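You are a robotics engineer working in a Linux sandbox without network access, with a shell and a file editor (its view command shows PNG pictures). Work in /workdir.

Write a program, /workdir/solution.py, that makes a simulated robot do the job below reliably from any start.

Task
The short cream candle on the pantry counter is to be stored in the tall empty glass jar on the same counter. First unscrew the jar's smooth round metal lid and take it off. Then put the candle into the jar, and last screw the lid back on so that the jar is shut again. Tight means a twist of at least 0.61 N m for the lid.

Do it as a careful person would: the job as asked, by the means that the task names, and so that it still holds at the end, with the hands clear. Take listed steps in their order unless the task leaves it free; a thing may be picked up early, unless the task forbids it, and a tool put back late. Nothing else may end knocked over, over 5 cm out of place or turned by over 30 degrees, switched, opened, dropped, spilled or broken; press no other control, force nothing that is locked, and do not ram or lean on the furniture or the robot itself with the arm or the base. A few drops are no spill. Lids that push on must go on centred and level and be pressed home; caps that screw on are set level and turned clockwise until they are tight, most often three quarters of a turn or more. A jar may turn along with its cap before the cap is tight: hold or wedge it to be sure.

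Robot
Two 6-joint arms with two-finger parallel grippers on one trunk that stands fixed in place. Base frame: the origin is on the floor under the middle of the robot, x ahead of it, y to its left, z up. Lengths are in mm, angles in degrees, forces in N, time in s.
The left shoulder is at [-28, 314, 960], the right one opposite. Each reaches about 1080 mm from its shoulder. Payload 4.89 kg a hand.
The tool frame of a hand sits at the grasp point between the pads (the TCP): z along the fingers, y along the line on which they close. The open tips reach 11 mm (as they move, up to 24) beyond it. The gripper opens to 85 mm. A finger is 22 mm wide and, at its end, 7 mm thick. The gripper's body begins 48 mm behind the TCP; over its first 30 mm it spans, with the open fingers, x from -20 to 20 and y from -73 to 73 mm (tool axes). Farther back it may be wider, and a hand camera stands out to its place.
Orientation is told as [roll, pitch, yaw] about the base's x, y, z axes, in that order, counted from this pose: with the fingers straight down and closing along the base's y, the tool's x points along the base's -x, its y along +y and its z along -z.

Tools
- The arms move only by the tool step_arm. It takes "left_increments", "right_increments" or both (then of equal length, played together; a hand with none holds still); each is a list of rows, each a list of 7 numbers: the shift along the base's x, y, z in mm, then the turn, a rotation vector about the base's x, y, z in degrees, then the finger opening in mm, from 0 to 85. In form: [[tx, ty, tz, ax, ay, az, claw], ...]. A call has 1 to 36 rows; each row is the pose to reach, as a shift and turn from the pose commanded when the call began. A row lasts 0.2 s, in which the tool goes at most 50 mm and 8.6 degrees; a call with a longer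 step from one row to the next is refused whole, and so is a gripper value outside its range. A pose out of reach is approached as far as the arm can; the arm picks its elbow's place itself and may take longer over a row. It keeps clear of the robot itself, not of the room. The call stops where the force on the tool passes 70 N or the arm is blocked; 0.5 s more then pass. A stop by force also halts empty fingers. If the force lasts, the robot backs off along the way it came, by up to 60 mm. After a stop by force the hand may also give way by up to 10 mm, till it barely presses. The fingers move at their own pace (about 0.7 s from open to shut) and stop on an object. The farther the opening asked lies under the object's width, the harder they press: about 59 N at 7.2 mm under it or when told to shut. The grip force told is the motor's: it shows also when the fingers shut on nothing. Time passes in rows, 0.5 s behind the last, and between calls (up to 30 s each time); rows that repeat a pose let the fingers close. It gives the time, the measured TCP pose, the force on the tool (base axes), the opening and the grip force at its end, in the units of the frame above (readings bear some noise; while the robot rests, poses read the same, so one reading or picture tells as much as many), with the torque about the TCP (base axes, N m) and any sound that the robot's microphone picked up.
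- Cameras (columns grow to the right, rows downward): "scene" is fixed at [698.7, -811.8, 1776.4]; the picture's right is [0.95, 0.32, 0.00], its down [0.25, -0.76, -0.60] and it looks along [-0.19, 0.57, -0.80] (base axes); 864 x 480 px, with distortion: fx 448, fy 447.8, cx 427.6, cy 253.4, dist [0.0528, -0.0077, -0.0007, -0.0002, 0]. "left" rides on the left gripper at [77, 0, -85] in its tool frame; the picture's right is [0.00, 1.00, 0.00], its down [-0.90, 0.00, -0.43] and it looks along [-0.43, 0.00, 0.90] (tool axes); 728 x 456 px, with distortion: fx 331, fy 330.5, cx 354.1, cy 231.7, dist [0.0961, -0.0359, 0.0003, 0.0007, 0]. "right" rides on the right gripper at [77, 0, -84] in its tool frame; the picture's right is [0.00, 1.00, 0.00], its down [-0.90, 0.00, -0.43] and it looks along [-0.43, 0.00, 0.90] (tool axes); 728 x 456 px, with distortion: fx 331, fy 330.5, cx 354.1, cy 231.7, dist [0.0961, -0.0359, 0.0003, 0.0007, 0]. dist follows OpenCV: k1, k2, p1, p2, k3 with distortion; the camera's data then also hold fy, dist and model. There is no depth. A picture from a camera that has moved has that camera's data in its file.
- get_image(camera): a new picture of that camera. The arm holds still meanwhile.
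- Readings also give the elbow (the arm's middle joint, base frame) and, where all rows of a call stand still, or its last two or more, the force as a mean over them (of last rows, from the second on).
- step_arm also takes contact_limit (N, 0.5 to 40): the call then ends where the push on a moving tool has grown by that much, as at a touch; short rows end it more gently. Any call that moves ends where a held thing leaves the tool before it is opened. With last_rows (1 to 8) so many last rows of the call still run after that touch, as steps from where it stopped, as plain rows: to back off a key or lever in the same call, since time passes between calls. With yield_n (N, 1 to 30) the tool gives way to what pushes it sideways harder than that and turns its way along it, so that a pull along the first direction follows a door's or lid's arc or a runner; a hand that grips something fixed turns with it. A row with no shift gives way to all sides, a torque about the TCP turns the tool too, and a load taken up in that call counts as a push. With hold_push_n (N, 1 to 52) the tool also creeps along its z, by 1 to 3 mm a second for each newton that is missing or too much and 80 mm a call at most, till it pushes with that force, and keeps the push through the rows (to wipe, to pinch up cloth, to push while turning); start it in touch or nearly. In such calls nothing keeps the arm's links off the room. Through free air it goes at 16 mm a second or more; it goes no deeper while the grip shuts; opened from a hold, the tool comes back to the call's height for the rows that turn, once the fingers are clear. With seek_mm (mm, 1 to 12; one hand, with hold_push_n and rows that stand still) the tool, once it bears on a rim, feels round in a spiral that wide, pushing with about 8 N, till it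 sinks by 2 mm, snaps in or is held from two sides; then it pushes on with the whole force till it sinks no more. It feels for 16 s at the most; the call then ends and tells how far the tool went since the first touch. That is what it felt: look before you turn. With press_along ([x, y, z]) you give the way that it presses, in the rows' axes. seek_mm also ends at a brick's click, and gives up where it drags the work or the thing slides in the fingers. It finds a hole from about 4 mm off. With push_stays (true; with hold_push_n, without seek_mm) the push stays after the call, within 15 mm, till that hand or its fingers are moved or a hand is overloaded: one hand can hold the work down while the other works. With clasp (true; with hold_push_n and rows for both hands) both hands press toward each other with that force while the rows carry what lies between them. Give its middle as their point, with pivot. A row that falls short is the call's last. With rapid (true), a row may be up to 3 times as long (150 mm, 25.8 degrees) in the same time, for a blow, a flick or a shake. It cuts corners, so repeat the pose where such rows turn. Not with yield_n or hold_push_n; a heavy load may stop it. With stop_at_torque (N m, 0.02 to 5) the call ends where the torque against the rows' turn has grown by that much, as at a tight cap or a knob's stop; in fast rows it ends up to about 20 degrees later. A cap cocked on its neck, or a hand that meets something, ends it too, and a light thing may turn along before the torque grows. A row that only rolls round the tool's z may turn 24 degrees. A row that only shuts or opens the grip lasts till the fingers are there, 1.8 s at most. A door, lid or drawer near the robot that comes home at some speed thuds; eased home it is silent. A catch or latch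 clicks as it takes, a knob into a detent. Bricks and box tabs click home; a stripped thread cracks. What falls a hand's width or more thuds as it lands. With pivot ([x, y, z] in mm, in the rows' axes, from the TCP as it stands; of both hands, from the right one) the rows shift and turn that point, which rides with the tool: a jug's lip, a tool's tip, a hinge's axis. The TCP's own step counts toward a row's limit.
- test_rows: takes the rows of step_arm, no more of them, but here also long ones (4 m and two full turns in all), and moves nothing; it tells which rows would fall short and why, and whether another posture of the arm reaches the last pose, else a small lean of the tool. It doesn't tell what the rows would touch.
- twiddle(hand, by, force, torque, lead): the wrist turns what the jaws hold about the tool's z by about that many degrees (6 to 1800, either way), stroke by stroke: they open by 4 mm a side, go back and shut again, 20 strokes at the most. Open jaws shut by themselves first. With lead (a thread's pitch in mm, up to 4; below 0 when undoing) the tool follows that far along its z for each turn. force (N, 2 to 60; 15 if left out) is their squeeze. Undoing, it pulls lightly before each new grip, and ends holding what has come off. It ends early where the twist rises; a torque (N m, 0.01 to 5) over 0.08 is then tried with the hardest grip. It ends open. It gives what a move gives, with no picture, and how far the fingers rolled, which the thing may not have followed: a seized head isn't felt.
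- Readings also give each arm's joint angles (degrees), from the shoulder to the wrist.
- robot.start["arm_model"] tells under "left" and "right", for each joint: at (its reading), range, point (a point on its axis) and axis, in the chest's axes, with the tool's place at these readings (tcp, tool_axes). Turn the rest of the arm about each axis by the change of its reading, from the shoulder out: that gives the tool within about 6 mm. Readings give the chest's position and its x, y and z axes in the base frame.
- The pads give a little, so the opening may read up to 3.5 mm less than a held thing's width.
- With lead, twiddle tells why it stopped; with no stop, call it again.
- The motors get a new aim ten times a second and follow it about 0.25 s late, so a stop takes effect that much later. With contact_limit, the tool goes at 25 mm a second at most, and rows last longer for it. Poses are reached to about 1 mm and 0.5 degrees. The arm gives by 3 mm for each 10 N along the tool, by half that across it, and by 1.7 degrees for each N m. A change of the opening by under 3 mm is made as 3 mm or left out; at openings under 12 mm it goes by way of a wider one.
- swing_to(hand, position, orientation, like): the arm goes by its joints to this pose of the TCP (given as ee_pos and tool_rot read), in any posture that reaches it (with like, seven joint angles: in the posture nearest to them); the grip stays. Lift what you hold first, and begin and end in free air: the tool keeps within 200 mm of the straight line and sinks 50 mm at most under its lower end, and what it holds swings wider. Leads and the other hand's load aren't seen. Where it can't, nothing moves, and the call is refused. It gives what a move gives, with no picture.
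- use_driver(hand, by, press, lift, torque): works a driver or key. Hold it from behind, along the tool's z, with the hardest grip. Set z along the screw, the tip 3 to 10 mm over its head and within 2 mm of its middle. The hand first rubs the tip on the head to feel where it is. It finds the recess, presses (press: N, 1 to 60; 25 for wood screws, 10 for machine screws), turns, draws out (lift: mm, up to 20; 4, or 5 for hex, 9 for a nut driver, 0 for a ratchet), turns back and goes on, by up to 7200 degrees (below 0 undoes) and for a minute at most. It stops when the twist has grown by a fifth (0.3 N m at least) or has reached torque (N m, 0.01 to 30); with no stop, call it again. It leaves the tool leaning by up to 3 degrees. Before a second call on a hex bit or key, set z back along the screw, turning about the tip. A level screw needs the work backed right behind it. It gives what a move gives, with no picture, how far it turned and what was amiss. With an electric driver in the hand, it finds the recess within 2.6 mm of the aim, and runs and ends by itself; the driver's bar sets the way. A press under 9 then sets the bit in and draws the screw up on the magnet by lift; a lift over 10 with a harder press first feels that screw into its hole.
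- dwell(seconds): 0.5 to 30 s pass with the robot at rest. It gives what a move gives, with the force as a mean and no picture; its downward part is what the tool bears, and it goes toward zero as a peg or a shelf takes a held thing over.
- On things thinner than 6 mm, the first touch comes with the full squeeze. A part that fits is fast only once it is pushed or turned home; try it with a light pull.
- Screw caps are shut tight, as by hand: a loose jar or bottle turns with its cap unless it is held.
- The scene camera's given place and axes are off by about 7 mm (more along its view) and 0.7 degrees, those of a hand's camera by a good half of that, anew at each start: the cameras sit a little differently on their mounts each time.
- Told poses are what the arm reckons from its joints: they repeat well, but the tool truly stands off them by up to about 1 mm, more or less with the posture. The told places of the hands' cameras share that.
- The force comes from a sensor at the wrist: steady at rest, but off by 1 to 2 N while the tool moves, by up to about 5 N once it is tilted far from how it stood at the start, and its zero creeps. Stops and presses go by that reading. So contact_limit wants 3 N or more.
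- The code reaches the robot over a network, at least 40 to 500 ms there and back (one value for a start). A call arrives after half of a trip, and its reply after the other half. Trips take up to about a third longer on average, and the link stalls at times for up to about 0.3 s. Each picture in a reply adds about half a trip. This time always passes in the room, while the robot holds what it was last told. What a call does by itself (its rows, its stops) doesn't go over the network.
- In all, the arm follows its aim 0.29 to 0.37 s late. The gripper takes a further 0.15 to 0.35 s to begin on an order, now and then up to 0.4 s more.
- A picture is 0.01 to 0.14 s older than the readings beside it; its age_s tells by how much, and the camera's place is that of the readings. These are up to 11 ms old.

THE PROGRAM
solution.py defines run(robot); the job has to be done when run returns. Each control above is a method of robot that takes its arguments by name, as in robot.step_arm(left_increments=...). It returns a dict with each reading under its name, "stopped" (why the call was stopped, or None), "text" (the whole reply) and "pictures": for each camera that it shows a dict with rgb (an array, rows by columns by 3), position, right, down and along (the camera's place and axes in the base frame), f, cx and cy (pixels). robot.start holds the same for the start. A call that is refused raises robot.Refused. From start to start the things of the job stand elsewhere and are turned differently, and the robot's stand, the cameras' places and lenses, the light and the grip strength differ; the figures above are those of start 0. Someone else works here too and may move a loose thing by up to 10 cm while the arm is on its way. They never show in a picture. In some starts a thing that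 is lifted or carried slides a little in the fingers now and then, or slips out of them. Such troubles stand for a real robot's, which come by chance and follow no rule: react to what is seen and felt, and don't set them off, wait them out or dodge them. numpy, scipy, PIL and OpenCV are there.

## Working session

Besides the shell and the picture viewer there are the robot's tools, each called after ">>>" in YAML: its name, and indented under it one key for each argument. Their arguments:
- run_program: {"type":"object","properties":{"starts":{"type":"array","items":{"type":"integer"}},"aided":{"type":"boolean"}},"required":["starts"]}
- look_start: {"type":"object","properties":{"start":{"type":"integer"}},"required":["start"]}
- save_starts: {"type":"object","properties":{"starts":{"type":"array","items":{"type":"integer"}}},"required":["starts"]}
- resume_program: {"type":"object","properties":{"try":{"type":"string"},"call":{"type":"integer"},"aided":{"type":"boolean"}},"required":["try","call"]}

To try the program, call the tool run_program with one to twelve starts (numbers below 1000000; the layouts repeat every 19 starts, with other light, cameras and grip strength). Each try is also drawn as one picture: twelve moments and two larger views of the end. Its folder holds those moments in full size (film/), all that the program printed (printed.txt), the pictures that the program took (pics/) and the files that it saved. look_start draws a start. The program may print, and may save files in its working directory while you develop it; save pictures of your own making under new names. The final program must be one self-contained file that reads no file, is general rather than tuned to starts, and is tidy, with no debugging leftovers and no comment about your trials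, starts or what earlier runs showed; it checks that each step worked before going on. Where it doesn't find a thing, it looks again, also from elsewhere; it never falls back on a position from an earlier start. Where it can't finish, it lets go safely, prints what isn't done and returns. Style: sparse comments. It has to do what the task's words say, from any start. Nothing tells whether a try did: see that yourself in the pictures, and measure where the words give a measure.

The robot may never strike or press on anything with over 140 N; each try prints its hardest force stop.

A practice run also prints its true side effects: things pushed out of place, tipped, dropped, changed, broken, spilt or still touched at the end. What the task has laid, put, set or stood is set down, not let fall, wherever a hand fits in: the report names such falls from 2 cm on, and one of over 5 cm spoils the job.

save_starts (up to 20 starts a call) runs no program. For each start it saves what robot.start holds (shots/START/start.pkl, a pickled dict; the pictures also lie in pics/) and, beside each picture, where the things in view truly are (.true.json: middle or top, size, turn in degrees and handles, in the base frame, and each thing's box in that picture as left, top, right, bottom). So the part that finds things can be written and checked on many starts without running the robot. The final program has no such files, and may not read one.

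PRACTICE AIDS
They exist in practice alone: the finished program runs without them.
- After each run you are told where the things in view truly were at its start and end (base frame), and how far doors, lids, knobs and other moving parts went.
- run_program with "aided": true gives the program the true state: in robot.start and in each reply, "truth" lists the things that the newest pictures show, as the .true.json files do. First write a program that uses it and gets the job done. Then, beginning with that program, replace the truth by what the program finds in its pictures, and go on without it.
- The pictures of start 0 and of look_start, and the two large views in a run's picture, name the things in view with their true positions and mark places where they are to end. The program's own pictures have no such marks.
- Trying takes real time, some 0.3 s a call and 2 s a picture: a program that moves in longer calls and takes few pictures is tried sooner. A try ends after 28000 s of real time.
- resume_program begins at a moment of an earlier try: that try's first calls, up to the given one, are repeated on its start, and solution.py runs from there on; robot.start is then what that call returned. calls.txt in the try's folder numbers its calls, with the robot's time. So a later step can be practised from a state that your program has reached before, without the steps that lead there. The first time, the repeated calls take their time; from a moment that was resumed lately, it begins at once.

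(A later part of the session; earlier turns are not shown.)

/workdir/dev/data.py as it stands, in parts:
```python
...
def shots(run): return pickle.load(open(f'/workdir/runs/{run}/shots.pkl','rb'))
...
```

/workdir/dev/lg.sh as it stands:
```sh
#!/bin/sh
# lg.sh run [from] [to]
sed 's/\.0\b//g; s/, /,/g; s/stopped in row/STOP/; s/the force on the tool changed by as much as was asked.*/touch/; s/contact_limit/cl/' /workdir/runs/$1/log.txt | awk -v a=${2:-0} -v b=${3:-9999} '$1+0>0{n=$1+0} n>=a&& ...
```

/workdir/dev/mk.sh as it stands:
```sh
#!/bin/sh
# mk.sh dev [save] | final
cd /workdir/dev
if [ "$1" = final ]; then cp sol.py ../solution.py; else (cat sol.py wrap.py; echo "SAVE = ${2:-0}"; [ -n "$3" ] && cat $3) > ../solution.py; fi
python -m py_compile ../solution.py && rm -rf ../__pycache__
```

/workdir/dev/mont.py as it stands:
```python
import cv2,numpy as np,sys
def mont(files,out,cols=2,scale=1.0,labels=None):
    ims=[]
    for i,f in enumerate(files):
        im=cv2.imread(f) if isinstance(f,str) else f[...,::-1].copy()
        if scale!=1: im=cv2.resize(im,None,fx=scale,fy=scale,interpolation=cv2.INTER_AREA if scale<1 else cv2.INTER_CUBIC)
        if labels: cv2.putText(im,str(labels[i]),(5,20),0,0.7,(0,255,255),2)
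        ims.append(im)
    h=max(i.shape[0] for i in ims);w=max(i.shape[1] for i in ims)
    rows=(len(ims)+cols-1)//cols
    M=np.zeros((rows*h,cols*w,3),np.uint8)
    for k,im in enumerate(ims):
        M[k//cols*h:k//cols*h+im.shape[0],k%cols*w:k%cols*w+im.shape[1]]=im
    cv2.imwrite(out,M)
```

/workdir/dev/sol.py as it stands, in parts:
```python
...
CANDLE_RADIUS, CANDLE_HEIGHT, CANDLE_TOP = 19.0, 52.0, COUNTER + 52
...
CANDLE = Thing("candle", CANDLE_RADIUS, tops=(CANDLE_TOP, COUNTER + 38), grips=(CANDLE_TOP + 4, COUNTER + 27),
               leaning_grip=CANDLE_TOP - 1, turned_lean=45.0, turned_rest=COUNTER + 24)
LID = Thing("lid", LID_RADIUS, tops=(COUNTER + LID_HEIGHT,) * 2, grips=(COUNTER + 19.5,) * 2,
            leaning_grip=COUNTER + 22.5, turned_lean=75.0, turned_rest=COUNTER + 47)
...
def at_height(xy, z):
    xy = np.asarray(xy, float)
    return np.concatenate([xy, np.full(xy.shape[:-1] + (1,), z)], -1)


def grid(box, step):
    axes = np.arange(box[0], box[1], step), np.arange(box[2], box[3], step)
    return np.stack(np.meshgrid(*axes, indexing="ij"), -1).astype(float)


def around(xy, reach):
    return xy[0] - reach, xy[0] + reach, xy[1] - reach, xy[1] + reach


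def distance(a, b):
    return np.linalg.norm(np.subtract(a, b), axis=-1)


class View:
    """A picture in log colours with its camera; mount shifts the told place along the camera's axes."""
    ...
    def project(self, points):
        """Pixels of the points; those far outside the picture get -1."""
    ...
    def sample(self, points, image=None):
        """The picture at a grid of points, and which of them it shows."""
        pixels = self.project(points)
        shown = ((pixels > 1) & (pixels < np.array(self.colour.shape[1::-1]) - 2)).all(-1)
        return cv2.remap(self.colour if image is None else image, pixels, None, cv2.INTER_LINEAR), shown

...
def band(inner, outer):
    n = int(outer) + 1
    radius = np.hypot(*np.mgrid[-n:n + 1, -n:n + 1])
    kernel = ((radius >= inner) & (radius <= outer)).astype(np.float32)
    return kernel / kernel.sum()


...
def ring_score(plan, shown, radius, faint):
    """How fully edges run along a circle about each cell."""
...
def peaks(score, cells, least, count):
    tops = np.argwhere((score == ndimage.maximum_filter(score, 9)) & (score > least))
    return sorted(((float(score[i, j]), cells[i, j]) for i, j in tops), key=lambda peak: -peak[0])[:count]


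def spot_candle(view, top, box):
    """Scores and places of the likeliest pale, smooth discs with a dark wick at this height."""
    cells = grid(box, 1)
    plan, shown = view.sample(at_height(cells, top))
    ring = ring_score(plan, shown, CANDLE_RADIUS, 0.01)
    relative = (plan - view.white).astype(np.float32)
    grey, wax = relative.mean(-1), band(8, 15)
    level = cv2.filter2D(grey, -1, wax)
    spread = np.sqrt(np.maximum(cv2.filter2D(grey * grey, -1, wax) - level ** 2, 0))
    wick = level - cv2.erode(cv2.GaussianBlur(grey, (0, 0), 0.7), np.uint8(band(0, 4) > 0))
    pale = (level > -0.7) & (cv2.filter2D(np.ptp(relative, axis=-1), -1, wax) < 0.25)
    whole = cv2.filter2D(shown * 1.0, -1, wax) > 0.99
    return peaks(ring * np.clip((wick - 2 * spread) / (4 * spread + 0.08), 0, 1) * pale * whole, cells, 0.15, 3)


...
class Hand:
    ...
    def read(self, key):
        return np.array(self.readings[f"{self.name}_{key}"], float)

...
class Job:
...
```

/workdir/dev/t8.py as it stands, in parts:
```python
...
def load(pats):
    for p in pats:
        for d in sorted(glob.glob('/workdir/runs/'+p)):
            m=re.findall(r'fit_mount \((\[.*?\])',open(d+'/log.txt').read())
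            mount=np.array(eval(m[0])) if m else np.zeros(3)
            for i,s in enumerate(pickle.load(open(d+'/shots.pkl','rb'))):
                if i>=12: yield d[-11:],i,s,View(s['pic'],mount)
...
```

```bash
cd /workdir/dev; ./lg.sh 038_start77 26 100 150 | grep -v "sightings  t\|spot_candle"
```

```text
26 PIC 7 take>sightings j[700,-173,962]/168/0 l[727,-320,882]/63/0 c[900,-209,901]/159/0
     = see None
     = plan_grip ([700,-172],30,-20)
27 R take>reach_for  t173 [744.6,-271.9,1140.1] [0.3,0,30.2] F [0.2,1.1,-0.3] Mz 0.04 w 84.8 0  
28 R take>reach_for  t174 [744.7,-271,1084.9] [-0.5,-0.1,29.7] F [0,0.6,0.4] Mz 0.02 w 84.8 0  
29 R take>reach_for  t176 [744.9,-271,1085.1] [0,-20.1,30.1] F [0.4,-0.7,-0.3] Mz 0.04 w 84.8 0.2  
30 R take>reach_for {'cl': 8} t184 [896.4,-213.2,1084.8] [0,-20,30.1] F [0.5,-0.5,-0.5] Mz 0.05 w 84.8 0.2  
31 PIC 8 take>reach_for j[700,-173,962]/168/0 l[727,-320,882]/63/0 c[900,-209,901]/159/0
     = see (0.73,[900,-210],False,None)
32 R take>reach_for  t186 [896.4,-213.2,1084.9] [0,-20,30.1] F [0.4,-0.5,-0.1] Mz 0.04 w 56.1 0.1  
33 R take>reach_for {'cl': 8} t192 [897,-212.1,954.8] [0,-20,30.1] F [0.1,0.1,0.8] Mz 0.02 w 56.1 0  
34 PIC 9 take>reach_for j[700,-173,962]/168/0 l[727,-320,882]/63/0 c[900,-209,901]/159/0
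     = see (0.76,[901,-210],False,None)
35 R take>reach_for  t194 [897,-212.1,954.9] [0,-20,30.1] F [0.1,0.2,0.9] Mz 0.02 w 56.1 0.1  
36 R take>reach_for {'cl': 5} t197 [897.7,-211.7,925.3] [0,-20,30.1] F [0,-0.4,0.4] Mz 0.04 w 56.1 0.1  
37 R take>reach_for  t199 [897.7,-211.6,925.6] [0,-20,30.1] F [0.2,-0.7,0.1] Mz 0.06 w 38 69  
     = parking_place ([699,-390],45)
38 R park>rise  t201 [897.4,-211.7,1085.6] [0,-20,30.1] F [-0.2,-0.5,-0.3] Mz 0.02 w 38 69.3  
39 R take>park  t203 [744.8,-272.1,1084.5] [0,-20,30.1] F [-0.1,0,-0.8] Mz -0.01 w 38 69.7  
40 R take>park  t204 [744.9,-272,1084.7] [0,0.1,29.9] F [0.1,0.5,-0.9] Mz 0.01 w 38 69.9  
41 R take>park  t206 [744.9,-271.8,1139.9] [0,0.1,29.9] F [-0.1,0.8,-0.5] Mz 0 w 38 68.7  
42 R take>park  t208 [699.3,-390.1,1140.6] [0.1,-0.1,44.8] F [0.1,0.9,-0.5] Mz 0.02 w 38 69  
43 R take>park  t209 [698.4,-389.6,1084.5] [-0.1,-0.2,45.3] F [-0.1,0.5,-0.1] Mz 0.03 w 38 69  
44 R take>park  t210 [698.5,-389.4,1085] [-0.1,-19.8,45.3] F [-0.3,0.3,0.2] Mz -0.02 w 38 69  
45 R take>park {'cl': 5} t217 [698.6,-389.2,937.3] [0,-19.8,45.3] F [-0.1,0.7,0.3] Mz 0.01 w 38 69.2  
46 R take>park {'cl': 4} t220 [699.1,-389.8,927.9] [0,-19.8,45.3] F [-1,-0.2,0.5] Mz 0 w 38 69.1 STOP 10 (right hand): touch
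47 R take>park  t222 [699.1,-389.8,927.9] [0,-19.8,45.3] F [-0.8,0,-0.4] Mz 0 w 85.1 0  
48 R take>park  t223 [698.6,-389.9,968.2] [0.2,-20.2,45.2] F [-0.5,-0.5,-0.7] Mz 0 w 85.1 0  
49 R store_candle>take  t225 [698.6,-389.9,968.1] [0.2,-20.2,45.2] F [-0.6,-0.3,-0.5] Mz 0 w 85.1 0  
50 R sightings>rise  t226 [698.5,-389.7,1085.2] [-0.2,-19.9,45.3] F [-0.4,-0.7,-0.1] Mz 0.03 w 85.1 0.1  
53 PIC 10 take>sightings j[700,-173,962]/168/0 l[727,-320,882]/63/0 c[701,-388,901]/174/0
     = see (0.62,[700.9,-388],False,None)
     = plan_grip ([700,-172],0,0)
54 R take>reach_for  t232 [700.4,-388.4,1085.5] [-0.1,-0.1,0] F [-0.5,0.7,0.1] Mz 0.02 w 85.1 0  
55 R take>reach_for {'cl': 8} t233 [701.4,-387.4,1084.8] [0.3,-0.2,0] F [-0.1,0.2,0.5] Mz 0.03 w 85.1 0.2  
56 PIC 11 take>reach_for j[700,-173,962]/168/0 l[727,-320,882]/63/0 c[701,-388,901]/174/0
     = see (0.62,[699.9,-389],False,None)
57 R take>reach_for  t235 [701.4,-387.5,1084.8] [0.3,-0.2,0] F [0,0.1,0.2] Mz 0.02 w 56.4 0.2  
58 R take>reach_for {'cl': 8} t241 [700.3,-389.1,954.9] [0.4,-0.2,0] F [0,0.4,0.7] Mz 0.03 w 56.4 0  
59 PIC 12 take>reach_for j[700,-173,962]/168/0 l[727,-320,882]/63/0 c[701,-388,901]/174/0
     = see (0.23,[699.9,-377],True,68)
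60 R take>rise  t243 [700.1,-388.8,1085.3] [0,0.3,0] F [0.2,0.1,0.2] Mz 0.02 w 56.4 0.2  
61 R store_candle>take  t246 [700.2,-388.8,1085.3] [0,0.4,0] F [0.2,-0.1,0.2] Mz 0.02 w 85.1 0.1  
63 PIC 13 take>sightings j[700,-173,962]/168/0 l[727,-320,882]/63/0 c[701,-388,901]/174/0
     = see (0.61,[699.9,-389],False,None)
     = plan_grip ([700,-172],-40,0)
64 R take>reach_for  t249 [700.3,-388.6,1084.9] [-0.1,-0.1,-40] F [-0.3,0.1,0.3] Mz 0.02 w 85.1 0  
65 R take>reach_for {'cl': 8} t250 [700.1,-389.5,1085.3] [-0.1,-0.1,-39.9] F [0,0.3,-0.1] Mz 0.02 w 85.1 0.1  
66 PIC 14 take>reach_for j[700,-173,962]/168/0 l[727,-320,882]/63/0 c[701,-388,901]/174/0
     = see (0.63,[699.9,-388],False,None)
67 R take>reach_for  t252 [699.1,-389.1,1085.3] [-0.1,-0.1,-39.9] F [-0.5,0.1,-0.1] Mz 0.03 w 56.4 0.1  
68 R take>reach_for {'cl': 8} t259 [700.5,-387.7,954.6] [-0.1,-0.1,-39.9] F [-0.3,0.1,-0.2] Mz 0.03 w 56.4 0.2  
69 PIC 15 take>reach_for j[700,-173,962]/168/0 l[727,-320,882]/63/0 c[701,-388,901]/174/0
     = see None
70 R take>rise  t261 [700.5,-387.6,1085.2] [0.2,0,-39.9] F [-1.1,-0.3,0.3] Mz 0 w 56.4 0  
71 R store_candle>take  t263 [700.4,-387.7,1085.2] [0.3,0.1,-39.9] F [-0.7,0.2,0.5] Mz -0.01 w 85.1 0.1  
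73 PIC 16 take>sightings j[700,-173,962]/168/0 l[727,-320,882]/63/0 c[701,-388,901]/174/0
     = see (0.63,[700.9,-388],False,None)
     = plan_grip ([700,-172],55,0)
74 R take>reach_for  t268 [701.2,-387.6,1084.6] [-0.1,0,54.9] F [0.1,-0.3,-0.2] Mz 0.02 w 85.1 0  
75 R take>reach_for {'cl': 8} t269 [700.8,-388.6,1084.5] [-0.1,0,54.8] F [0.3,0.4,0.3] Mz 0.02 w 85.1 0.1  
76 PIC 17 take>reach_for j[700,-173,962]/168/0 l[727,-320,882]/63/0 c[701,-388,901]/174/0
     = see (0.65,[699.9,-390],False,None)
77 R take>reach_for  t271 [700.8,-388.6,1084.5] [-0.1,0,54.8] F [0,0.5,0.2] Mz 0.02 w 56.4 0  
78 R take>reach_for {'cl': 8} t277 [699.8,-389.6,955.9] [-0.1,0,54.8] F [0.1,0.7,-0.7] Mz 0.04 w 56.4 0  
79 PIC 18 take>reach_for j[700,-173,962]/168/0 l[727,-320,882]/63/0 c[701,-388,901]/174/0
     = see (0.63,[701.9,-387],False,None)
80 R take>reach_for  t279 [701.6,-387.1,955.5] [-0.1,0,54.9] F [-0.1,0.4,-0.2] Mz 0.02 w 56.4 0.1  
81 R take>reach_for {'cl': 5} t281 [701.6,-387,930.9] [-0.1,0,54.8] F [0.4,0.4,0.3] Mz 0.03 w 56.4 0  
82 R take>reach_for  t284 [701.6,-386.9,931.1] [-0.1,0,54.9] F [0.4,0.3,0.6] Mz 0.03 w 37.6 68.9  
83 R store_candle>rise  t286 [701.1,-386.9,1084.9] [-0.1,0,54.9] F [-0.3,-0.4,-1.1] Mz 0.02 w 37.6 69.1  
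84 R store_candle  t287 [701.9,-386.9,1139.6] [0.3,0.1,54.8] F [-0.3,0.3,-0.6] Mz 0.01 w 37.6 68.6  
85 R store_candle  t289 [699.7,-171.8,1140.7] [0,0,55.1] F [0.3,-0.3,-0.7] Mz 0.04 w 37.6 68.8  
86 R store_candle  t290 [699.7,-171.9,1140.5] [-0.1,0,55.1] F [0.2,-0.8,-0.7] Mz 0.03 w 37.6 68.3  
87 R store_candle {'cl': 4} t296 [700,-172,1072.8] [-0.1,-0.1,55.1] F [-0.3,0.4,-0.6] Mz 0.04 w 37.3 68.7  
88 R store_candle  t298 [700,-172,1072.8] [-0.1,-0.1,55.1] F [-0.5,0.4,-0.1] Mz 0.03 w 52.1 0.1  ['heard: thud']
89 R store_candle  t299 [700.1,-171.8,1110.1] [-0.1,-0.1,55.1] F [0,-0.1,-0.7] Mz 0.01 w 52.1 0.1  
90 R store_candle  t301 [700.1,-171.8,1110.1] [-0.1,-0.1,55.1] F [-0.1,0.1,-0.8] Mz 0.01 w 85.1 0  
91 R store_candle>candle_in_jar  t302 [699.2,-171.7,1139.4] [-0.1,-0.1,55.1] F [-0.3,0.2,0.3] Mz 0.02 w 85.1 0  
92 R store_candle>candle_in_jar  t307 [700.4,-231.5,1140.6] [0.3,0.2,-85.3] F [-1,1.5,-0.5] Mz 0.02 w 85.1 0  
93 R store_candle>candle_in_jar  t308 [700.2,-231.5,1109.5] [0,-0.1,-84.9] F [-0.2,0.3,0.5] Mz 0.03 w 85.1 0  
94 PIC 19 store_candle>candle_in_jar j[700,-173,962]/168/0 l[727,-320,882]/63/0 c[699,-169,905]/167/0
     = spot_mouth [698.9,-170]
98 PIC 20 take>sightings j[700,-173,962]/168/0 l[727,-320,882]/63/0 c[699,-169,905]/167/0
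     = see (0.71,[727,-320],False,None)
     = plan_grip ([700,-172],15,0)
99 R take>reach_for  t316 [727.2,-319.7,1085] [-0.1,-0.2,15.1] F [0.1,-0.7,-0.4] Mz 0.02 w 85.1 0  
100 R take>reach_for {'cl': 8} t317 [727.2,-319.6,1084.9] [-0.1,-0.1,15] F [0,-0.7,-0.6] Mz 0.03 w 85.1 0  
```

```bash
cd /workdir/dev; python - <<'E'
import pickle
from mont import mont
S=pickle.load(open('/workdir/runs/038_start77/shots.pkl','rb'))
mont([S[i]['pic']['rgb'] for i in (12,15,18,19)],'/tmp/m.png',2,labels=[12,15,18,19])
E
./lg.sh 038_start77 59 59; ./lg.sh 038_start77 69 69;./lg.sh 038_start77 94 94
```

```text
59 PIC 12 take>reach_for j[700,-173,962]/168/0 l[727,-320,882]/63/0 c[701,-388,901]/174/0
     = spot_candle [(0.18,[702,-388])]
     = see (0.23,[699.9,-377],True,68)
69 PIC 15 take>reach_for j[700,-173,962]/168/0 l[727,-320,882]/63/0 c[701,-388,901]/174/0
     = spot_candle [(0.24,[666,-481])]
     = see None
94 PIC 19 store_candle>candle_in_jar j[700,-173,962]/168/0 l[727,-320,882]/63/0 c[699,-169,905]/167/0
     = spot_mouth [698.9,-170]
     = spot_candle [(0.31,[698,-168])]
```

View /tmp/m.png

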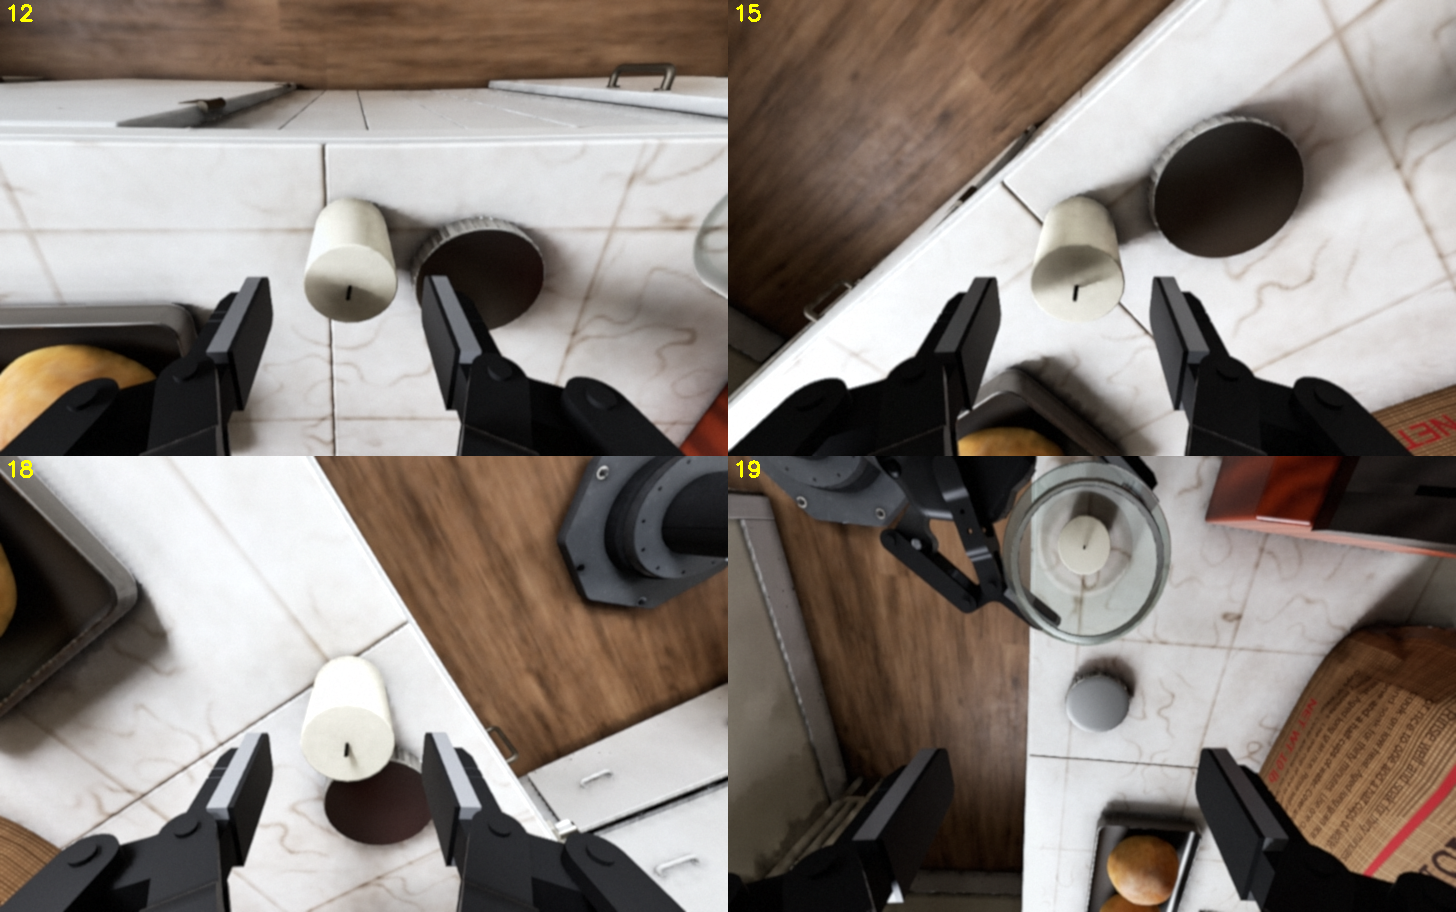

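```bash
cd /workdir/dev; cat t17.py; ls ../runs/*/shots.pkl | wc -l; du -sh ../runs; df -h /workdir | tail -1
```

```text
import pickle,glob,re,numpy as np,sys,time
from sol import *
MO={'023':[-1.7,2.6,3.5],'024':[-1.2,1.7,-.7],'025':[-2.5,3.6,.4],'026':[2.3,4.9,-7.6],'027':[-1.2,1.7,-.7],'028':[-1.8,.9,-4],'029':[.1,1.9,-2.4],'030':[-3.9,1.2,13.]}
class J: see=Job.see
from collections import Counter
K=Counter();rows=[]
for d in sorted(glob.glob('/workdir/runs/0[123]*')):
    try: S=pickle.load(open(d+'/shots.pkl','rb')); log=open(d+'/log.txt').read()
    except Exception: continue
    name=d.split('/')[-1]; m=re.findall(r'fit_mount \((\[.*?\])',log)
    mount=np.array(eval(m[0])) if m else np.array(MO.get(name[:3],[0]))
    if len(mount)!=3 or name in('021_start50','021_start56','021_start62'): continue
    for i,s in enumerate(S):
        if m and i<12: continue
        t=s['truth'].get('candle'); 
        if not t or t['centre'][2]>903 or s['cam']!='right' or 'park' in s['tag'] or 'lid' in s['tag']: continue
        v=View(s['pic'],mount); c=np.array(t['centre'][:2],float); px=v.project(np.array([*c,915.]))
        if not(40<px[0]<690 and 40<px[1]<400) or (px[1]>260 and abs(px[0]-354)>90): continue
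        j=J(); j.jar=np.array(s['truth']['empty jar']['centre'][:2]); lying=t['tilt']>45
        dd=distance(v.position,[*c,915]); band_=int(dd>170)+int(dd>330)
        up=spot_candle(v,CANDLE_TOP,around(c,160)); ly=spot_lying_candle(v,around(c,160))
        u=max([a for a,x in up if distance(x,c)<25],default=0); l=max([a for a,x,w in ly if distance(x,c)<40],default=0)
        fu=max([a for a,x in up if distance(x,c)>=25 and distance(x,j.jar)>55],default=0); fl=max([a for a,x,w in ly if distance(x,c)>=40 and distance(x,j.jar)>55],default=0)
        rows.append([lying,band_,u,l,fu,fl])
R=np.array(rows); np.save('crows.npy',R); np.set_printoptions(precision=2,suppress=True,linewidth=170)
for ly in (0,1):
    for b in (0,1,2):
        X=R[(R[:,0]==ly)&(R[:,1]==b)]; q=lambda k,p:np.percentile(X[:,k],p)
        print('lying',ly,b,len(X),'up',q(2,[0,5,50,100]),'ly',q(3,[0,5,50,95,100]),'fu',q(4,[90,100]),'fl',q(5,[50,90,100]))
90
4.0G	../runs
/dev/vda        252G  5.7G   76G   8% /
```

```bash
cd /workdir/dev; cat > t22.py <<'E'
import pickle,glob,re,numpy as np,sys,time
from sol import *
import sol
MO={'023':[-1.7,2.6,3.5],'024':[-1.2,1.7,-.7],'025':[-2.5,3.6,.4],'026':[2.3,4.9,-7.6],'027':[-1.2,1.7,-.7],'028':[-1.8,.9,-4],'029':[.1,1.9,-2.4],'030':[-3.9,1.2,13.],'035':[1.8,.9,3.3],'036':[1.8,.9,3.3],'038':[1.8,.9,3.3]}
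def variant(rad,mix):
  def spot(view, top, box):
    cells = grid(box, 1)
    plan, shown = view.sample(at_height(cells, top))
    ring = ring_score(plan, shown, CANDLE_RADIUS, 0.01)
    relative = (plan - view.white).astype(np.float32)
    grey, wax = relative.mean(-1), band(8, 15)
    level = cv2.filter2D(grey, -1, wax)
    spread = np.sqrt(np.maximum(cv2.filter2D(grey * grey, -1, wax) - level ** 2, 0))
    specks = cv2.morphologyEx(cv2.GaussianBlur(grey, (0, 0), 0.7), cv2.MORPH_BLACKHAT, np.uint8(band(0, rad) > 0))
    rough = np.sqrt(np.maximum(cv2.filter2D(specks * specks, -1, wax), 0)) + mix * spread
    wick = cv2.dilate(specks, np.uint8(band(0, 4) > 0))
    pale = (level > -0.7) & (cv2.filter2D(np.ptp(relative, axis=-1), -1, wax) < 0.25)
    whole = cv2.filter2D(shown * 1.0, -1, wax) > 0.99
    return peaks(ring * np.clip((wick - 2 * rough) / (4 * rough + 0.08), 0, 1) * pale * whole, cells, 0.1, 3)
  return spot
V=[spot_candle,variant(3,0),variant(4,0),variant(4,0.3),variant(4,0.5),variant(5,0.3)]
rows=[];names=[]
for d in sorted(glob.glob('/workdir/runs/0[123]*')):
    try: S=pickle.load(open(d+'/shots.pkl','rb')); log=open(d+'/log.txt').read()
    except Exception: continue
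    name=d.split('/')[-1]; m=re.findall(r'fit_mount \((\[.*?\])',log)
    mount=np.array(eval(m[0])) if m else np.array(MO.get(name[:3],[0]))
    if len(mount)!=3 or name in('021_start50','021_start56','021_start62'): continue
    for i,s in enumerate(S):
        if m and 3<=i<12: continue
        t=s['truth'].get('candle'); 
        if not t or s['cam']!='right' or 'park' in s['tag'] or 'lid' in s['tag']: continue
        inj=t['centre'][2]>903
        if inj and 'candle_in_jar' not in s['tag']: continue
        v=View(s['pic'],mount*(not m or i>5)); c=np.array(t['centre'][:2],float); px=v.project(np.array([*c,915.]))
        if not(40<px[0]<690 and 40<px[1]<400) or (px[1]>260 and abs(px[0]-354)>90): continue
        jar=np.array(s['truth']['empty jar']['centre'][:2]); lying=t['tilt']>45
        dd=distance(v.position,[*c,915]); b=3 if inj else int(dd>170)+int(dd>330)
        r=[lying,b]
        for f in V:
            up=f(v,CANDLE_TOP+4*inj,around(c,42 if inj else 130))
            r+=[max([a for a,x in up if distance(x,c)<(25 if lying or b==2 else 8)],default=0),max([a for a,x in up if distance(x,c)>=25 and distance(x,jar)>55],default=0)]
        rows.append(r); names.append((name,i))
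pickle.dump((rows,names),open('t22.pkl','wb'))
R=np.array(rows); np.set_printoptions(precision=2,suppress=True,linewidth=170)
for ly in (0,1):
    for b in (0,1,2,3):
        X=R[(R[:,0]==ly)&(R[:,1]==b)]
        if not len(X): continue
        print('lying',ly,'band',b,len(X))
        for k in range(len(V)): print('   ',k,'true',np.percentile(X[:,2+2*k],[0,1,5,20,50,100]),'false',np.percentile(X[:,3+2*k],[50,90,99,100]))
E
time timeout 570 python t22.py
```

```text
lying 0 band 0 62
    0 true [0.   0.   0.3  0.54 0.63 0.78] false [0.   0.24 0.37 0.37]
    1 true [0.   0.31 0.53 0.59 0.65 0.79] false [0.25 0.36 0.43 0.48]
    2 true [0.   0.31 0.53 0.59 0.65 0.79] false [0.26 0.36 0.45 0.5 ]
    3 true [0.   0.31 0.53 0.58 0.65 0.79] false [0.15 0.23 0.37 0.37]
    4 true [0.   0.14 0.47 0.56 0.63 0.79] false [0.1  0.19 0.35 0.37]
    5 true [0.   0.31 0.52 0.58 0.65 0.79] false [0.14 0.23 0.36 0.37]
lying 0 band 1 171
    0 true [0.   0.   0.54 0.63 0.67 0.79] false [0.   0.21 0.29 0.41]
    1 true [0.35 0.36 0.56 0.63 0.68 0.8 ] false [0.22 0.31 0.41 0.47]
    2 true [0.27 0.29 0.56 0.63 0.68 0.8 ] false [0.24 0.32 0.41 0.51]
    3 true [0.15 0.19 0.56 0.63 0.68 0.8 ] false [0.12 0.18 0.26 0.41]
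    4 true [0.1  0.15 0.56 0.63 0.67 0.79] false [0.   0.14 0.22 0.41]
    5 true [0.11 0.16 0.56 0.63 0.68 0.8 ] false [0.13 0.18 0.24 0.41]
lying 0 band 2 122
    0 true [0.   0.   0.18 0.5  0.61 0.83] false [0.   0.   0.19 0.21]
    1 true [0.   0.   0.34 0.54 0.64 0.83] false [0.2  0.3  0.36 0.38]
    2 true [0.   0.   0.31 0.54 0.64 0.83] false [0.23 0.34 0.4  0.42]
    3 true [0.   0.   0.23 0.54 0.64 0.83] false [0.   0.15 0.19 0.24]
    4 true [0.   0.   0.2  0.54 0.62 0.83] false [0.   0.11 0.14 0.22]
    5 true [0.   0.   0.23 0.54 0.64 0.83] false [0.12 0.17 0.21 0.24]
lying 0 band 3 40
    0 true [0.28 0.29 0.32 0.49 0.66 0.8 ] false [0.   0.   0.21 0.24]
    1 true [0.55 0.58 0.63 0.65 0.68 0.8 ] false [0. 0. 0. 0.]
    2 true [0.55 0.58 0.63 0.65 0.68 0.8 ] false [0. 0. 0. 0.]
    3 true [0.55 0.58 0.63 0.65 0.68 0.8 ] false [0.   0.   0.11 0.18]
    4 true [0.45 0.48 0.55 0.64 0.67 0.8 ] false [0.   0.   0.1  0.17]
    5 true [0.55 0.57 0.62 0.65 0.68 0.8 ] false [0.   0.   0.16 0.18]
lying 1 band 0 25
    0 true [0.   0.   0.   0.   0.   0.15] false [0.22 0.54 0.55 0.55]
    1 true [0.  0.  0.  0.  0.  0.2] false [0.27 0.54 0.55 0.55]
    2 true [0.   0.   0.   0.   0.   0.21] false [0.26 0.54 0.55 0.55]
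    3 true [0.  0.  0.  0.  0.  0.2] false [0.2  0.54 0.55 0.55]
    4 true [0.   0.   0.   0.   0.   0.15] false [0.17 0.54 0.55 0.55]
    5 true [0.  0.  0.  0.  0.  0.2] false [0.2  0.54 0.55 0.55]
lying 1 band 1 38
    0 true [0. 0. 0. 0. 0. 0.] false [0.17 0.3  0.36 0.37]
    1 true [0.   0.   0.   0.   0.   0.24] false [0.21 0.27 0.35 0.37]
    2 true [0.   0.   0.   0.   0.   0.25] false [0.19 0.28 0.35 0.37]
    3 true [0.   0.   0.   0.   0.   0.12] false [0.13 0.22 0.34 0.37]
    4 true [0. 0. 0. 0. 0. 0.] false [0.   0.2  0.33 0.35]
    5 true [0.   0.   0.   0.   0.   0.12] false [0.14 0.22 0.34 0.37]
lying 1 band 2 37
    0 true [0. 0. 0. 0. 0. 0.] false [0.   0.26 0.32 0.33]
    1 true [0.   0.   0.   0.   0.   0.23] false [0.23 0.48 0.52 0.53]
    2 true [0.   0.   0.   0.   0.   0.19] false [0.22 0.48 0.52 0.53]
    3 true [0. 0. 0. 0. 0. 0.] false [0.11 0.34 0.49 0.49]
    4 true [0. 0. 0. 0. 0. 0.] false [0.   0.28 0.42 0.43]
    5 true [0. 0. 0. 0. 0. 0.] false [0.12 0.29 0.49 0.49]
real	2m15.239s
user	2m12.420s
sys	0m1.546s
```

```bash
cd /workdir/dev; python - <<'E'
import pickle,numpy as np
rows,names=pickle.load(open('t22.pkl','rb'))
for r,n in zip(rows,names):
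    if r[9]>0.27 or (not r[0] and r[8]<0.34): print(n,r[:2],np.round(r[2:4],2),np.round(r[8:10],2))
s=open('sol.py').read()
a='''    wick = level - cv2.erode(cv2.GaussianBlur(grey, (0, 0), 0.7), np.uint8(band(0, 4) > 0))
'''
b='''    dot = np.uint8(band(0, 4) > 0)
    specks = cv2.morphologyEx(cv2.GaussianBlur(grey, (0, 0), 0.7), cv2.MORPH_BLACKHAT, dot)
    rough = np.sqrt(np.maximum(cv2.filter2D(specks * specks, -1, wax), 0)) + 0.3 * spread
    wick = np.clip((cv2.dilate(specks, dot) - 2 * rough) / (4 * rough + 0.08), 0, 1)
'''
assert a in s; s=s.replace(a,b)
a="ring * np.clip((wick - 2 * spread) / (4 * spread + 0.08), 0, 1) * pale * whole"
assert a in s; s=s.replace(a,"ring * wick * pale * whole")
open('sol.py','w').write(s)
E
```

```text
('018_start48', 2) [False, 2] [0 0] [0 0]
('018_start54', 17) [False, 1] [0.69 0.41] [0.69 0.41]
('019_start45', 1) [False, 2] [0.28 0.17] [0.3  0.17]
('019_start45', 14) [False, 1] [0.71 0.19] [0.71 0.28]
('019_start45', 16) [False, 1] [0 0] [0.17 0.15]
('019_start45', 19) [False, 1] [0 0] [0.22 0.13]
('019_start45', 22) [False, 1] [0 0] [0.23 0.11]
('019_start45', 25) [False, 1] [0 0] [0.2  0.13]
('019_start45', 28) [False, 1] [0 0] [0.15 0.11]
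('019_start64', 1) [False, 2] [0 0] [0 0]
('020_start50', 25) [False, 0] [0 0] [0 0]
('021_start48', 2) [False, 2] [0 0] [0.   0.14]
('021_start48', 26) [True, 0] [0.   0.37] [0.   0.37]
('021_start48', 28) [True, 2] [0.   0.16] [0.   0.29]
('021_start51', 28) [True, 2] [0.   0.33] [0.   0.49]
('021_start51', 29) [True, 2] [0.  0.3] [0.  0.3]
('021_start53', 26) [True, 0] [0.   0.43] [0.   0.43]
('021_start58', 24) [True, 1] [0.   0.37] [0.   0.37]
('021_start60', 29) [True, 0] [0.15 0.39] [0.2  0.39]
('022_start45', 1) [False, 2] [0.   0.21] [0.23 0.18]
('022_start67', 2) [False, 2] [0 0] [0.   0.12]
('022_start7', 1) [False, 2] [0.18 0.  ] [0.28 0.14]
('023_start48', 0) [True, 2] [0.   0.18] [0.   0.35]
('023_start48', 5) [True, 2] [0.   0.17] [0.   0.33]
('023_start48', 7) [True, 0] [0.   0.31] [0.   0.31]
('024_start45', 2) [False, 2] [0.2  0.18] [0.23 0.15]
('026_start58', 10) [False, 0] [0.64 0.37] [0.64 0.37]
('027_start45', 2) [False, 2] [0.17 0.15] [0.2  0.14]
('027_start45', 7) [False, 2] [0.19 0.18] [0.26 0.16]
('028_start53', 9) [True, 0] [0.   0.33] [0.   0.33]
('029_start60', 9) [True, 0] [0.   0.49] [0.16 0.5 ]
('029_start60', 13) [True, 0] [0.   0.53] [0.15 0.53]
('029_start60', 16) [True, 0] [0.   0.54] [0.16 0.54]
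('029_start60', 20) [True, 0] [0.   0.55] [0.18 0.55]
('029_start60', 23) [True, 0] [0.   0.54] [0.15 0.54]
('030_start51', 0) [True, 2] [0.   0.26] [0.   0.48]
('030_start51', 5) [True, 2] [0.  0.3] [0.   0.48]
('030_start51', 8) [True, 1] [0.  0.3] [0.  0.3]
('034_start71', 2) [False, 2] [0.24 0.  ] [0.25 0.  ]
('034_start72', 20) [False, 0] [0.69 0.32] [0.69 0.33]
('036_start77', 29) [False, 0] [0.56 0.37] [0.56 0.37]
('038_start77', 18) [False, 0] [0.63 0.34] [0.63 0.34]
```

```bash
cd /workdir/dev; cat > x7.py <<'E'

_plan = Job.plan_grip
_forced = []
def plan_grip(self, seen, places, failed):
    if not _forced and seen.wick is None and LID in self.loose and CANDLE in self.loose and distance(seen.xy, self.loose[CANDLE]) < 1:
        _forced.append(1)
        fake = [(seen.xy, y, l) for y in range(-85, 86, 10) for l in (0, -20, 20)]
        return _plan(self, seen, places, fake)
    return _plan(self, seen, places, failed)
Job.plan_grip = plan_grip
E
./mk.sh dev 1 x7.py
```

```text
(no output)
```

>>> run_program:
  starts: [0,7,18,13,11,17]
  aided: true

```text
start 0: the program ran to its end; ended at 339 s after 152 calls; force stops 0; side effects: none; picture: runs/039_start0/film.png
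truly, at the start (base frame, mm): empty jar middle [659.0, -181.0, 962.0], turned 99.0 degrees; candle middle [632.0, -586.0, 901.0], turned 121.0 degrees; lid middle [659.0, -181.0, 1045.0], turned 99.0 degrees
truly, at the end (base frame, mm): empty jar middle [659.0, -181.0, 962.0], turned 99.0 degrees; candle middle [660.0, -181.0, 905.0], turned 119.0 degrees; lid middle [659.0, -181.0, 1046.0], turned 178.0 degrees; baking cupboard latch middle [595.0, -18.0, 733.0], turned to -0.0 degrees (shut 0.0, open 90.0); microwave start button middle [776.0, 76.0, 949.0], slid to -0.0 (shut 0.0, open 3.0); microwave timer dial middle [769.0, 94.0, 1012.0], turned to 0.0 degrees (shut 0.0, open 180.0); microwave stop button middle [776.0, 113.0, 949.0], slid to -0.0 (shut 0.0, open 3.0); slotted wooden block middle [837.0, -90.0, 975.0], turned -94.0 degrees; bread roll middle [760.0, -545.0, 902.0]; roll pan middle [760.0, -600.0, 885.0], turned -90.0 degrees; bread roll middle [760.0, -655.0, 902.0]
truly, parts that move: microwave door turns from 0 (shut) to 95 (open) degrees: 0 at the start, 0 to 0 on the way, 0 at the end; microwave timer dial turns from 0 (shut) to 180 (open) degrees: 0 at the start, 0 to 0 on the way, 0 at the end; microwave stop button slides from 0 (shut) to 3 (open) mm: -0 at the start, -0 to -0 on the way, -0 at the end; microwave start button slides from 0 (shut) to 3 (open) mm: -0 at the start, -0 to -0 on the way, -0 at the end; baking cupboard latch turns from 0 (shut) to 90 (open) degrees: -0 at the start, -0 to -0 on the way, -0 at the end
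The lid was turned by 263 degrees to a twist of 0.94 N m.
The candle is in the jar and the lid is tight.

start 7: the program ran to its end; ended at 340 s after 174 calls; force stops 0; side effects: none; picture: runs/039_start7/film.png
truly, at the start (base frame, mm): empty jar middle [695.0, -251.0, 962.0], turned -154.0 degrees; candle middle [810.0, -265.0, 901.0], turned -175.0 degrees; lid middle [695.0, -251.0, 1045.0], turned -154.0 degrees
truly, at the end (base frame, mm): empty jar middle [695.0, -249.0, 962.0], turned -151.0 degrees; candle middle [702.0, -244.0, 905.0], turned -168.0 degrees; lid middle [695.0, -249.0, 1046.0], turned -67.0 degrees; baking cupboard latch middle [595.0, -18.0, 733.0], turned to -0.0 degrees (shut 0.0, open 90.0); microwave start button middle [777.0, 76.0, 949.0], slid to -0.0 (shut 0.0, open 3.0); slotted wooden block middle [837.0, -90.0, 975.0], turned -94.0 degrees; microwave timer dial middle [769.0, 94.0, 1012.0], turned to 0.0 degrees (shut 0.0, open 180.0); microwave stop button middle [777.0, 113.0, 949.0], slid to -0.0 (shut 0.0, open 3.0); bread roll middle [760.0, -545.0, 902.0]; roll pan middle [760.0, -600.0, 885.0], turned -90.0 degrees; bread roll middle [760.0, -655.0, 902.0]
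truly, parts that move: microwave door turns from 0 (shut) to 95 (open) degrees: 0 at the start, 0 to 0 on the way, 0 at the end; microwave timer dial turns from 0 (shut) to 180 (open) degrees: 0 at the start, 0 to 0 on the way, 0 at the end; microwave stop button slides from 0 (shut) to 3 (open) mm: -0 at the start, -0 to -0 on the way, -0 at the end; microwave start button slides from 0 (shut) to 3 (open) mm: -0 at the start, -0 to -0 on the way, -0 at the end; baking cupboard latch turns from 0 (shut) to 90 (open) degrees: -0 at the start, -0 to -0 on the way, -0 at the end
The lid was turned by 263 degrees to a twist of 0.95 N m.
The candle is in the jar and the lid is tight.

start 18: the program ran to its end; ended at 324 s after 154 calls; force stops 0; side effects: none; picture: runs/039_start18/film.png
truly, at the start (base frame, mm): empty jar middle [646.0, 19.0, 962.0], turned -120.0 degrees; candle middle [751.0, -392.0, 901.0], turned 175.0 degrees; lid middle [646.0, 19.0, 1045.0], turned -120.0 degrees
truly, at the end (base frame, mm): empty jar middle [647.0, 20.0, 962.0], turned -119.0 degrees; candle middle [647.0, 20.0, 905.0], turned -70.0 degrees; lid middle [647.0, 20.0, 1046.0], turned -42.0 degrees; microwave timer dial middle [769.0, 94.0, 1012.0], turned to 0.0 degrees (shut 0.0, open 180.0); microwave stop button middle [776.0, 113.0, 949.0], slid to -0.0 (shut 0.0, open 3.0); baking cupboard latch middle [595.0, -18.0, 733.0], turned to -0.0 degrees (shut 0.0, open 90.0); microwave start button middle [776.0, 76.0, 949.0], slid to -0.0 (shut 0.0, open 3.0); microwave door middle [788.0, 305.0, 987.0], turned to 0.0 degrees (shut 0.0, open 95.0); bread roll middle [760.0, -545.0, 902.0]; roll pan middle [760.0, -600.0, 885.0], turned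 -90.0 degrees; bread roll middle [760.0, -655.0, 902.0]; slotted wooden block middle [837.0, -90.0, 975.0], turned -94.0 degrees
truly, parts that move: microwave door turns from 0 (shut) to 95 (open) degrees: 0 at the start, 0 to 0 on the way, 0 at the end; microwave timer dial turns from 0 (shut) to 180 (open) degrees: 0 at the start, 0 to 0 on the way, 0 at the end; microwave stop button slides from 0 (shut) to 3 (open) mm: -0 at the start, -0 to -0 on the way, -0 at the end; microwave start button slides from 0 (shut) to 3 (open) mm: -0 at the start, -0 to -0 on the way, -0 at the end; baking cupboard latch turns from 0 (shut) to 90 (open) degrees: -0 at the start, -0 to -0 on the way, -0 at the end
The lid was turned by 262 degrees to a twist of 0.94 N m.
The candle is in the jar and the lid is tight.

start 13: the program ran to its end; ended at 312 s after 152 calls; force stops 0; side effects: none; picture: runs/039_start13/film.png
truly, at the start (base frame, mm): empty jar middle [658.0, 93.0, 962.0], turned -62.0 degrees; candle middle [727.0, -245.0, 901.0], turned -81.0 degrees; lid middle [658.0, 93.0, 1045.0], turned -62.0 degrees; microwave timer dial middle [769.0, 94.0, 1012.0], turned to 0.0 degrees (shut 0.0, open 180.0); microwave door middle [788.0, 305.0, 987.0], turned to 0.0 degrees (shut 0.0, open 95.0); microwave stop button middle [777.0, 113.0, 949.0], slid to -0.0 (shut 0.0, open 3.0)
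truly, at the end (base frame, mm): empty jar middle [659.0, 93.0, 962.0], turned -61.0 degrees; candle middle [660.0, 93.0, 905.0], turned -93.0 degrees; lid middle [659.0, 93.0, 1046.0], turned 59.0 degrees; microwave stop button middle [777.0, 113.0, 949.0], slid to -0.0 (shut 0.0, open 3.0); microwave timer dial middle [769.0, 94.0, 1012.0], turned to 0.0 degrees (shut 0.0, open 180.0); microwave door middle [788.0, 305.0, 987.0], turned to 0.0 degrees (shut 0.0, open 95.0); microwave start button middle [777.0, 76.0, 949.0], slid to -0.0 (shut 0.0, open 3.0); baking cupboard latch middle [595.0, -18.0, 733.0], turned to -0.0 degrees (shut 0.0, open 90.0); bread roll middle [760.0, -545.0, 902.0]; roll pan middle [760.0, -600.0, 885.0], turned -90.0 degrees; bread roll middle [760.0, -655.0, 902.0]; toaster browning dial middle [747.0, 564.0, 913.0], turned to 100.0 degrees (shut 0.0, open 250.0)
truly, parts that move: microwave timer dial turns from 0 (shut) to 180 (open) degrees: 0 at the start, 0 to 0 on the way, 0 at the end; microwave door turns from 0 (shut) to 95 (open) degrees: 0 at the start, 0 to 0 on the way, 0 at the end; microwave stop button slides from 0 (shut) to 3 (open) mm: -0 at the start, -0 to -0 on the way, -0 at the end; microwave start button slides from 0 (shut) to 3 (open) mm: -0 at the start, -0 to -0 on the way, -0 at the end; baking cupboard latch turns from 0 (shut) to 90 (open) degrees: -0 at the start, -0 to -0 on the way, -0 at the end; toaster browning dial turns from 0 (shut) to 250 (open) degrees: 100 at the start, 100 to 100 on the way, 100 at the end
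Something has slipped out of the fingers.
The lid was turned by 263 degrees to a twist of 0.94 N m.
The candle is in the jar and the lid is tight.

start 11: the program ran to its end; ended at 291 s after 146 calls; force stops 0; side effects: none; picture: runs/039_start11/film.png
truly, at the start (base frame, mm): empty jar middle [754.0, -309.0, 962.0], turned -154.0 degrees; candle middle [696.0, -461.0, 901.0], turned -89.0 degrees
truly, at the end (base frame, mm): empty jar middle [755.0, -309.0, 962.0], turned -154.0 degrees; candle middle [757.0, -310.0, 905.0], turned -88.0 degrees; lid middle [755.0, -309.0, 1046.0], turned -87.0 degrees; baking cupboard latch middle [645.0, -18.0, 733.0], turned to -0.0 degrees (shut 0.0, open 90.0); slotted wooden block middle [887.0, -90.0, 975.0], turned -94.0 degrees; microwave start button middle [827.0, 76.0, 949.0], slid to -0.0 (shut 0.0, open 3.0); microwave timer dial middle [819.0, 94.0, 1012.0], turned to 0.0 degrees (shut 0.0, open 180.0); microwave stop button middle [827.0, 113.0, 949.0], slid to -0.0 (shut 0.0, open 3.0); bread roll middle [810.0, -545.0, 902.0]
truly, parts that move: microwave timer dial turns from 0 (shut) to 180 (open) degrees: 0 at the start, 0 to 0 on the way, 0 at the end; microwave stop button slides from 0 (shut) to 3 (open) mm: -0 at the start, -0 to -0 on the way, -0 at the end; microwave door turns from 0 (shut) to 95 (open) degrees: 0 at the start, 0 to 0 on the way, 0 at the end; microwave start button slides from 0 (shut) to 3 (open) mm: -0 at the start, -0 to -0 on the way, -0 at the end; baking cupboard latch turns from 0 (shut) to 90 (open) degrees: -0 at the start, -0 to -0 on the way, -0 at the end
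The lid was turned by 263 degrees to a twist of 0.95 N m.
The candle is in the jar and the lid is tight.

start 17: the program ran to its end; ended at 329 s after 164 calls; force stops 0; side effects: none; picture: runs/039_start17/film.png
truly, at the start (base frame, mm): empty jar middle [689.0, -295.0, 962.0], turned 172.0 degrees; candle middle [759.0, -419.0, 901.0], turned 49.0 degrees
truly, at the end (base frame, mm): empty jar middle [689.0, -296.0, 962.0], turned 163.0 degrees; candle middle [688.0, -294.0, 905.0], turned 165.0 degrees; lid middle [689.0, -296.0, 1046.0], turned -105.0 degrees; baking cupboard latch middle [595.0, -68.0, 733.0], turned to -0.0 degrees (shut 0.0, open 90.0); microwave start button middle [776.0, 26.0, 949.0], slid to -0.0 (shut 0.0, open 3.0); slotted wooden block middle [837.0, -140.0, 975.0], turned -94.0 degrees; microwave timer dial middle [769.0, 44.0, 1012.0], turned to 0.0 degrees (shut 0.0, open 180.0); microwave stop button middle [776.0, 63.0, 949.0], slid to -0.0 (shut 0.0, open 3.0); bread roll middle [760.0, -595.0, 902.0]
truly, parts that move: microwave door turns from 0 (shut) to 95 (open) degrees: 0 at the start, 0 to 0 on the way, 0 at the end; microwave timer dial turns from 0 (shut) to 180 (open) degrees: 0 at the start, 0 to 0 on the way, 0 at the end; microwave stop button slides from 0 (shut) to 3 (open) mm: -0 at the start, -0 to -0 on the way, -0 at the end; microwave start button slides from 0 (shut) to 3 (open) mm: -0 at the start, -0 to -0 on the way, -0 at the end; baking cupboard latch turns from 0 (shut) to 90 (open) degrees: -0 at the start, -0 to -0 on the way, -0 at the end
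The lid was turned by 263 degrees to a twist of 0.92 N m.
The candle is in the jar and the lid is tight.
```

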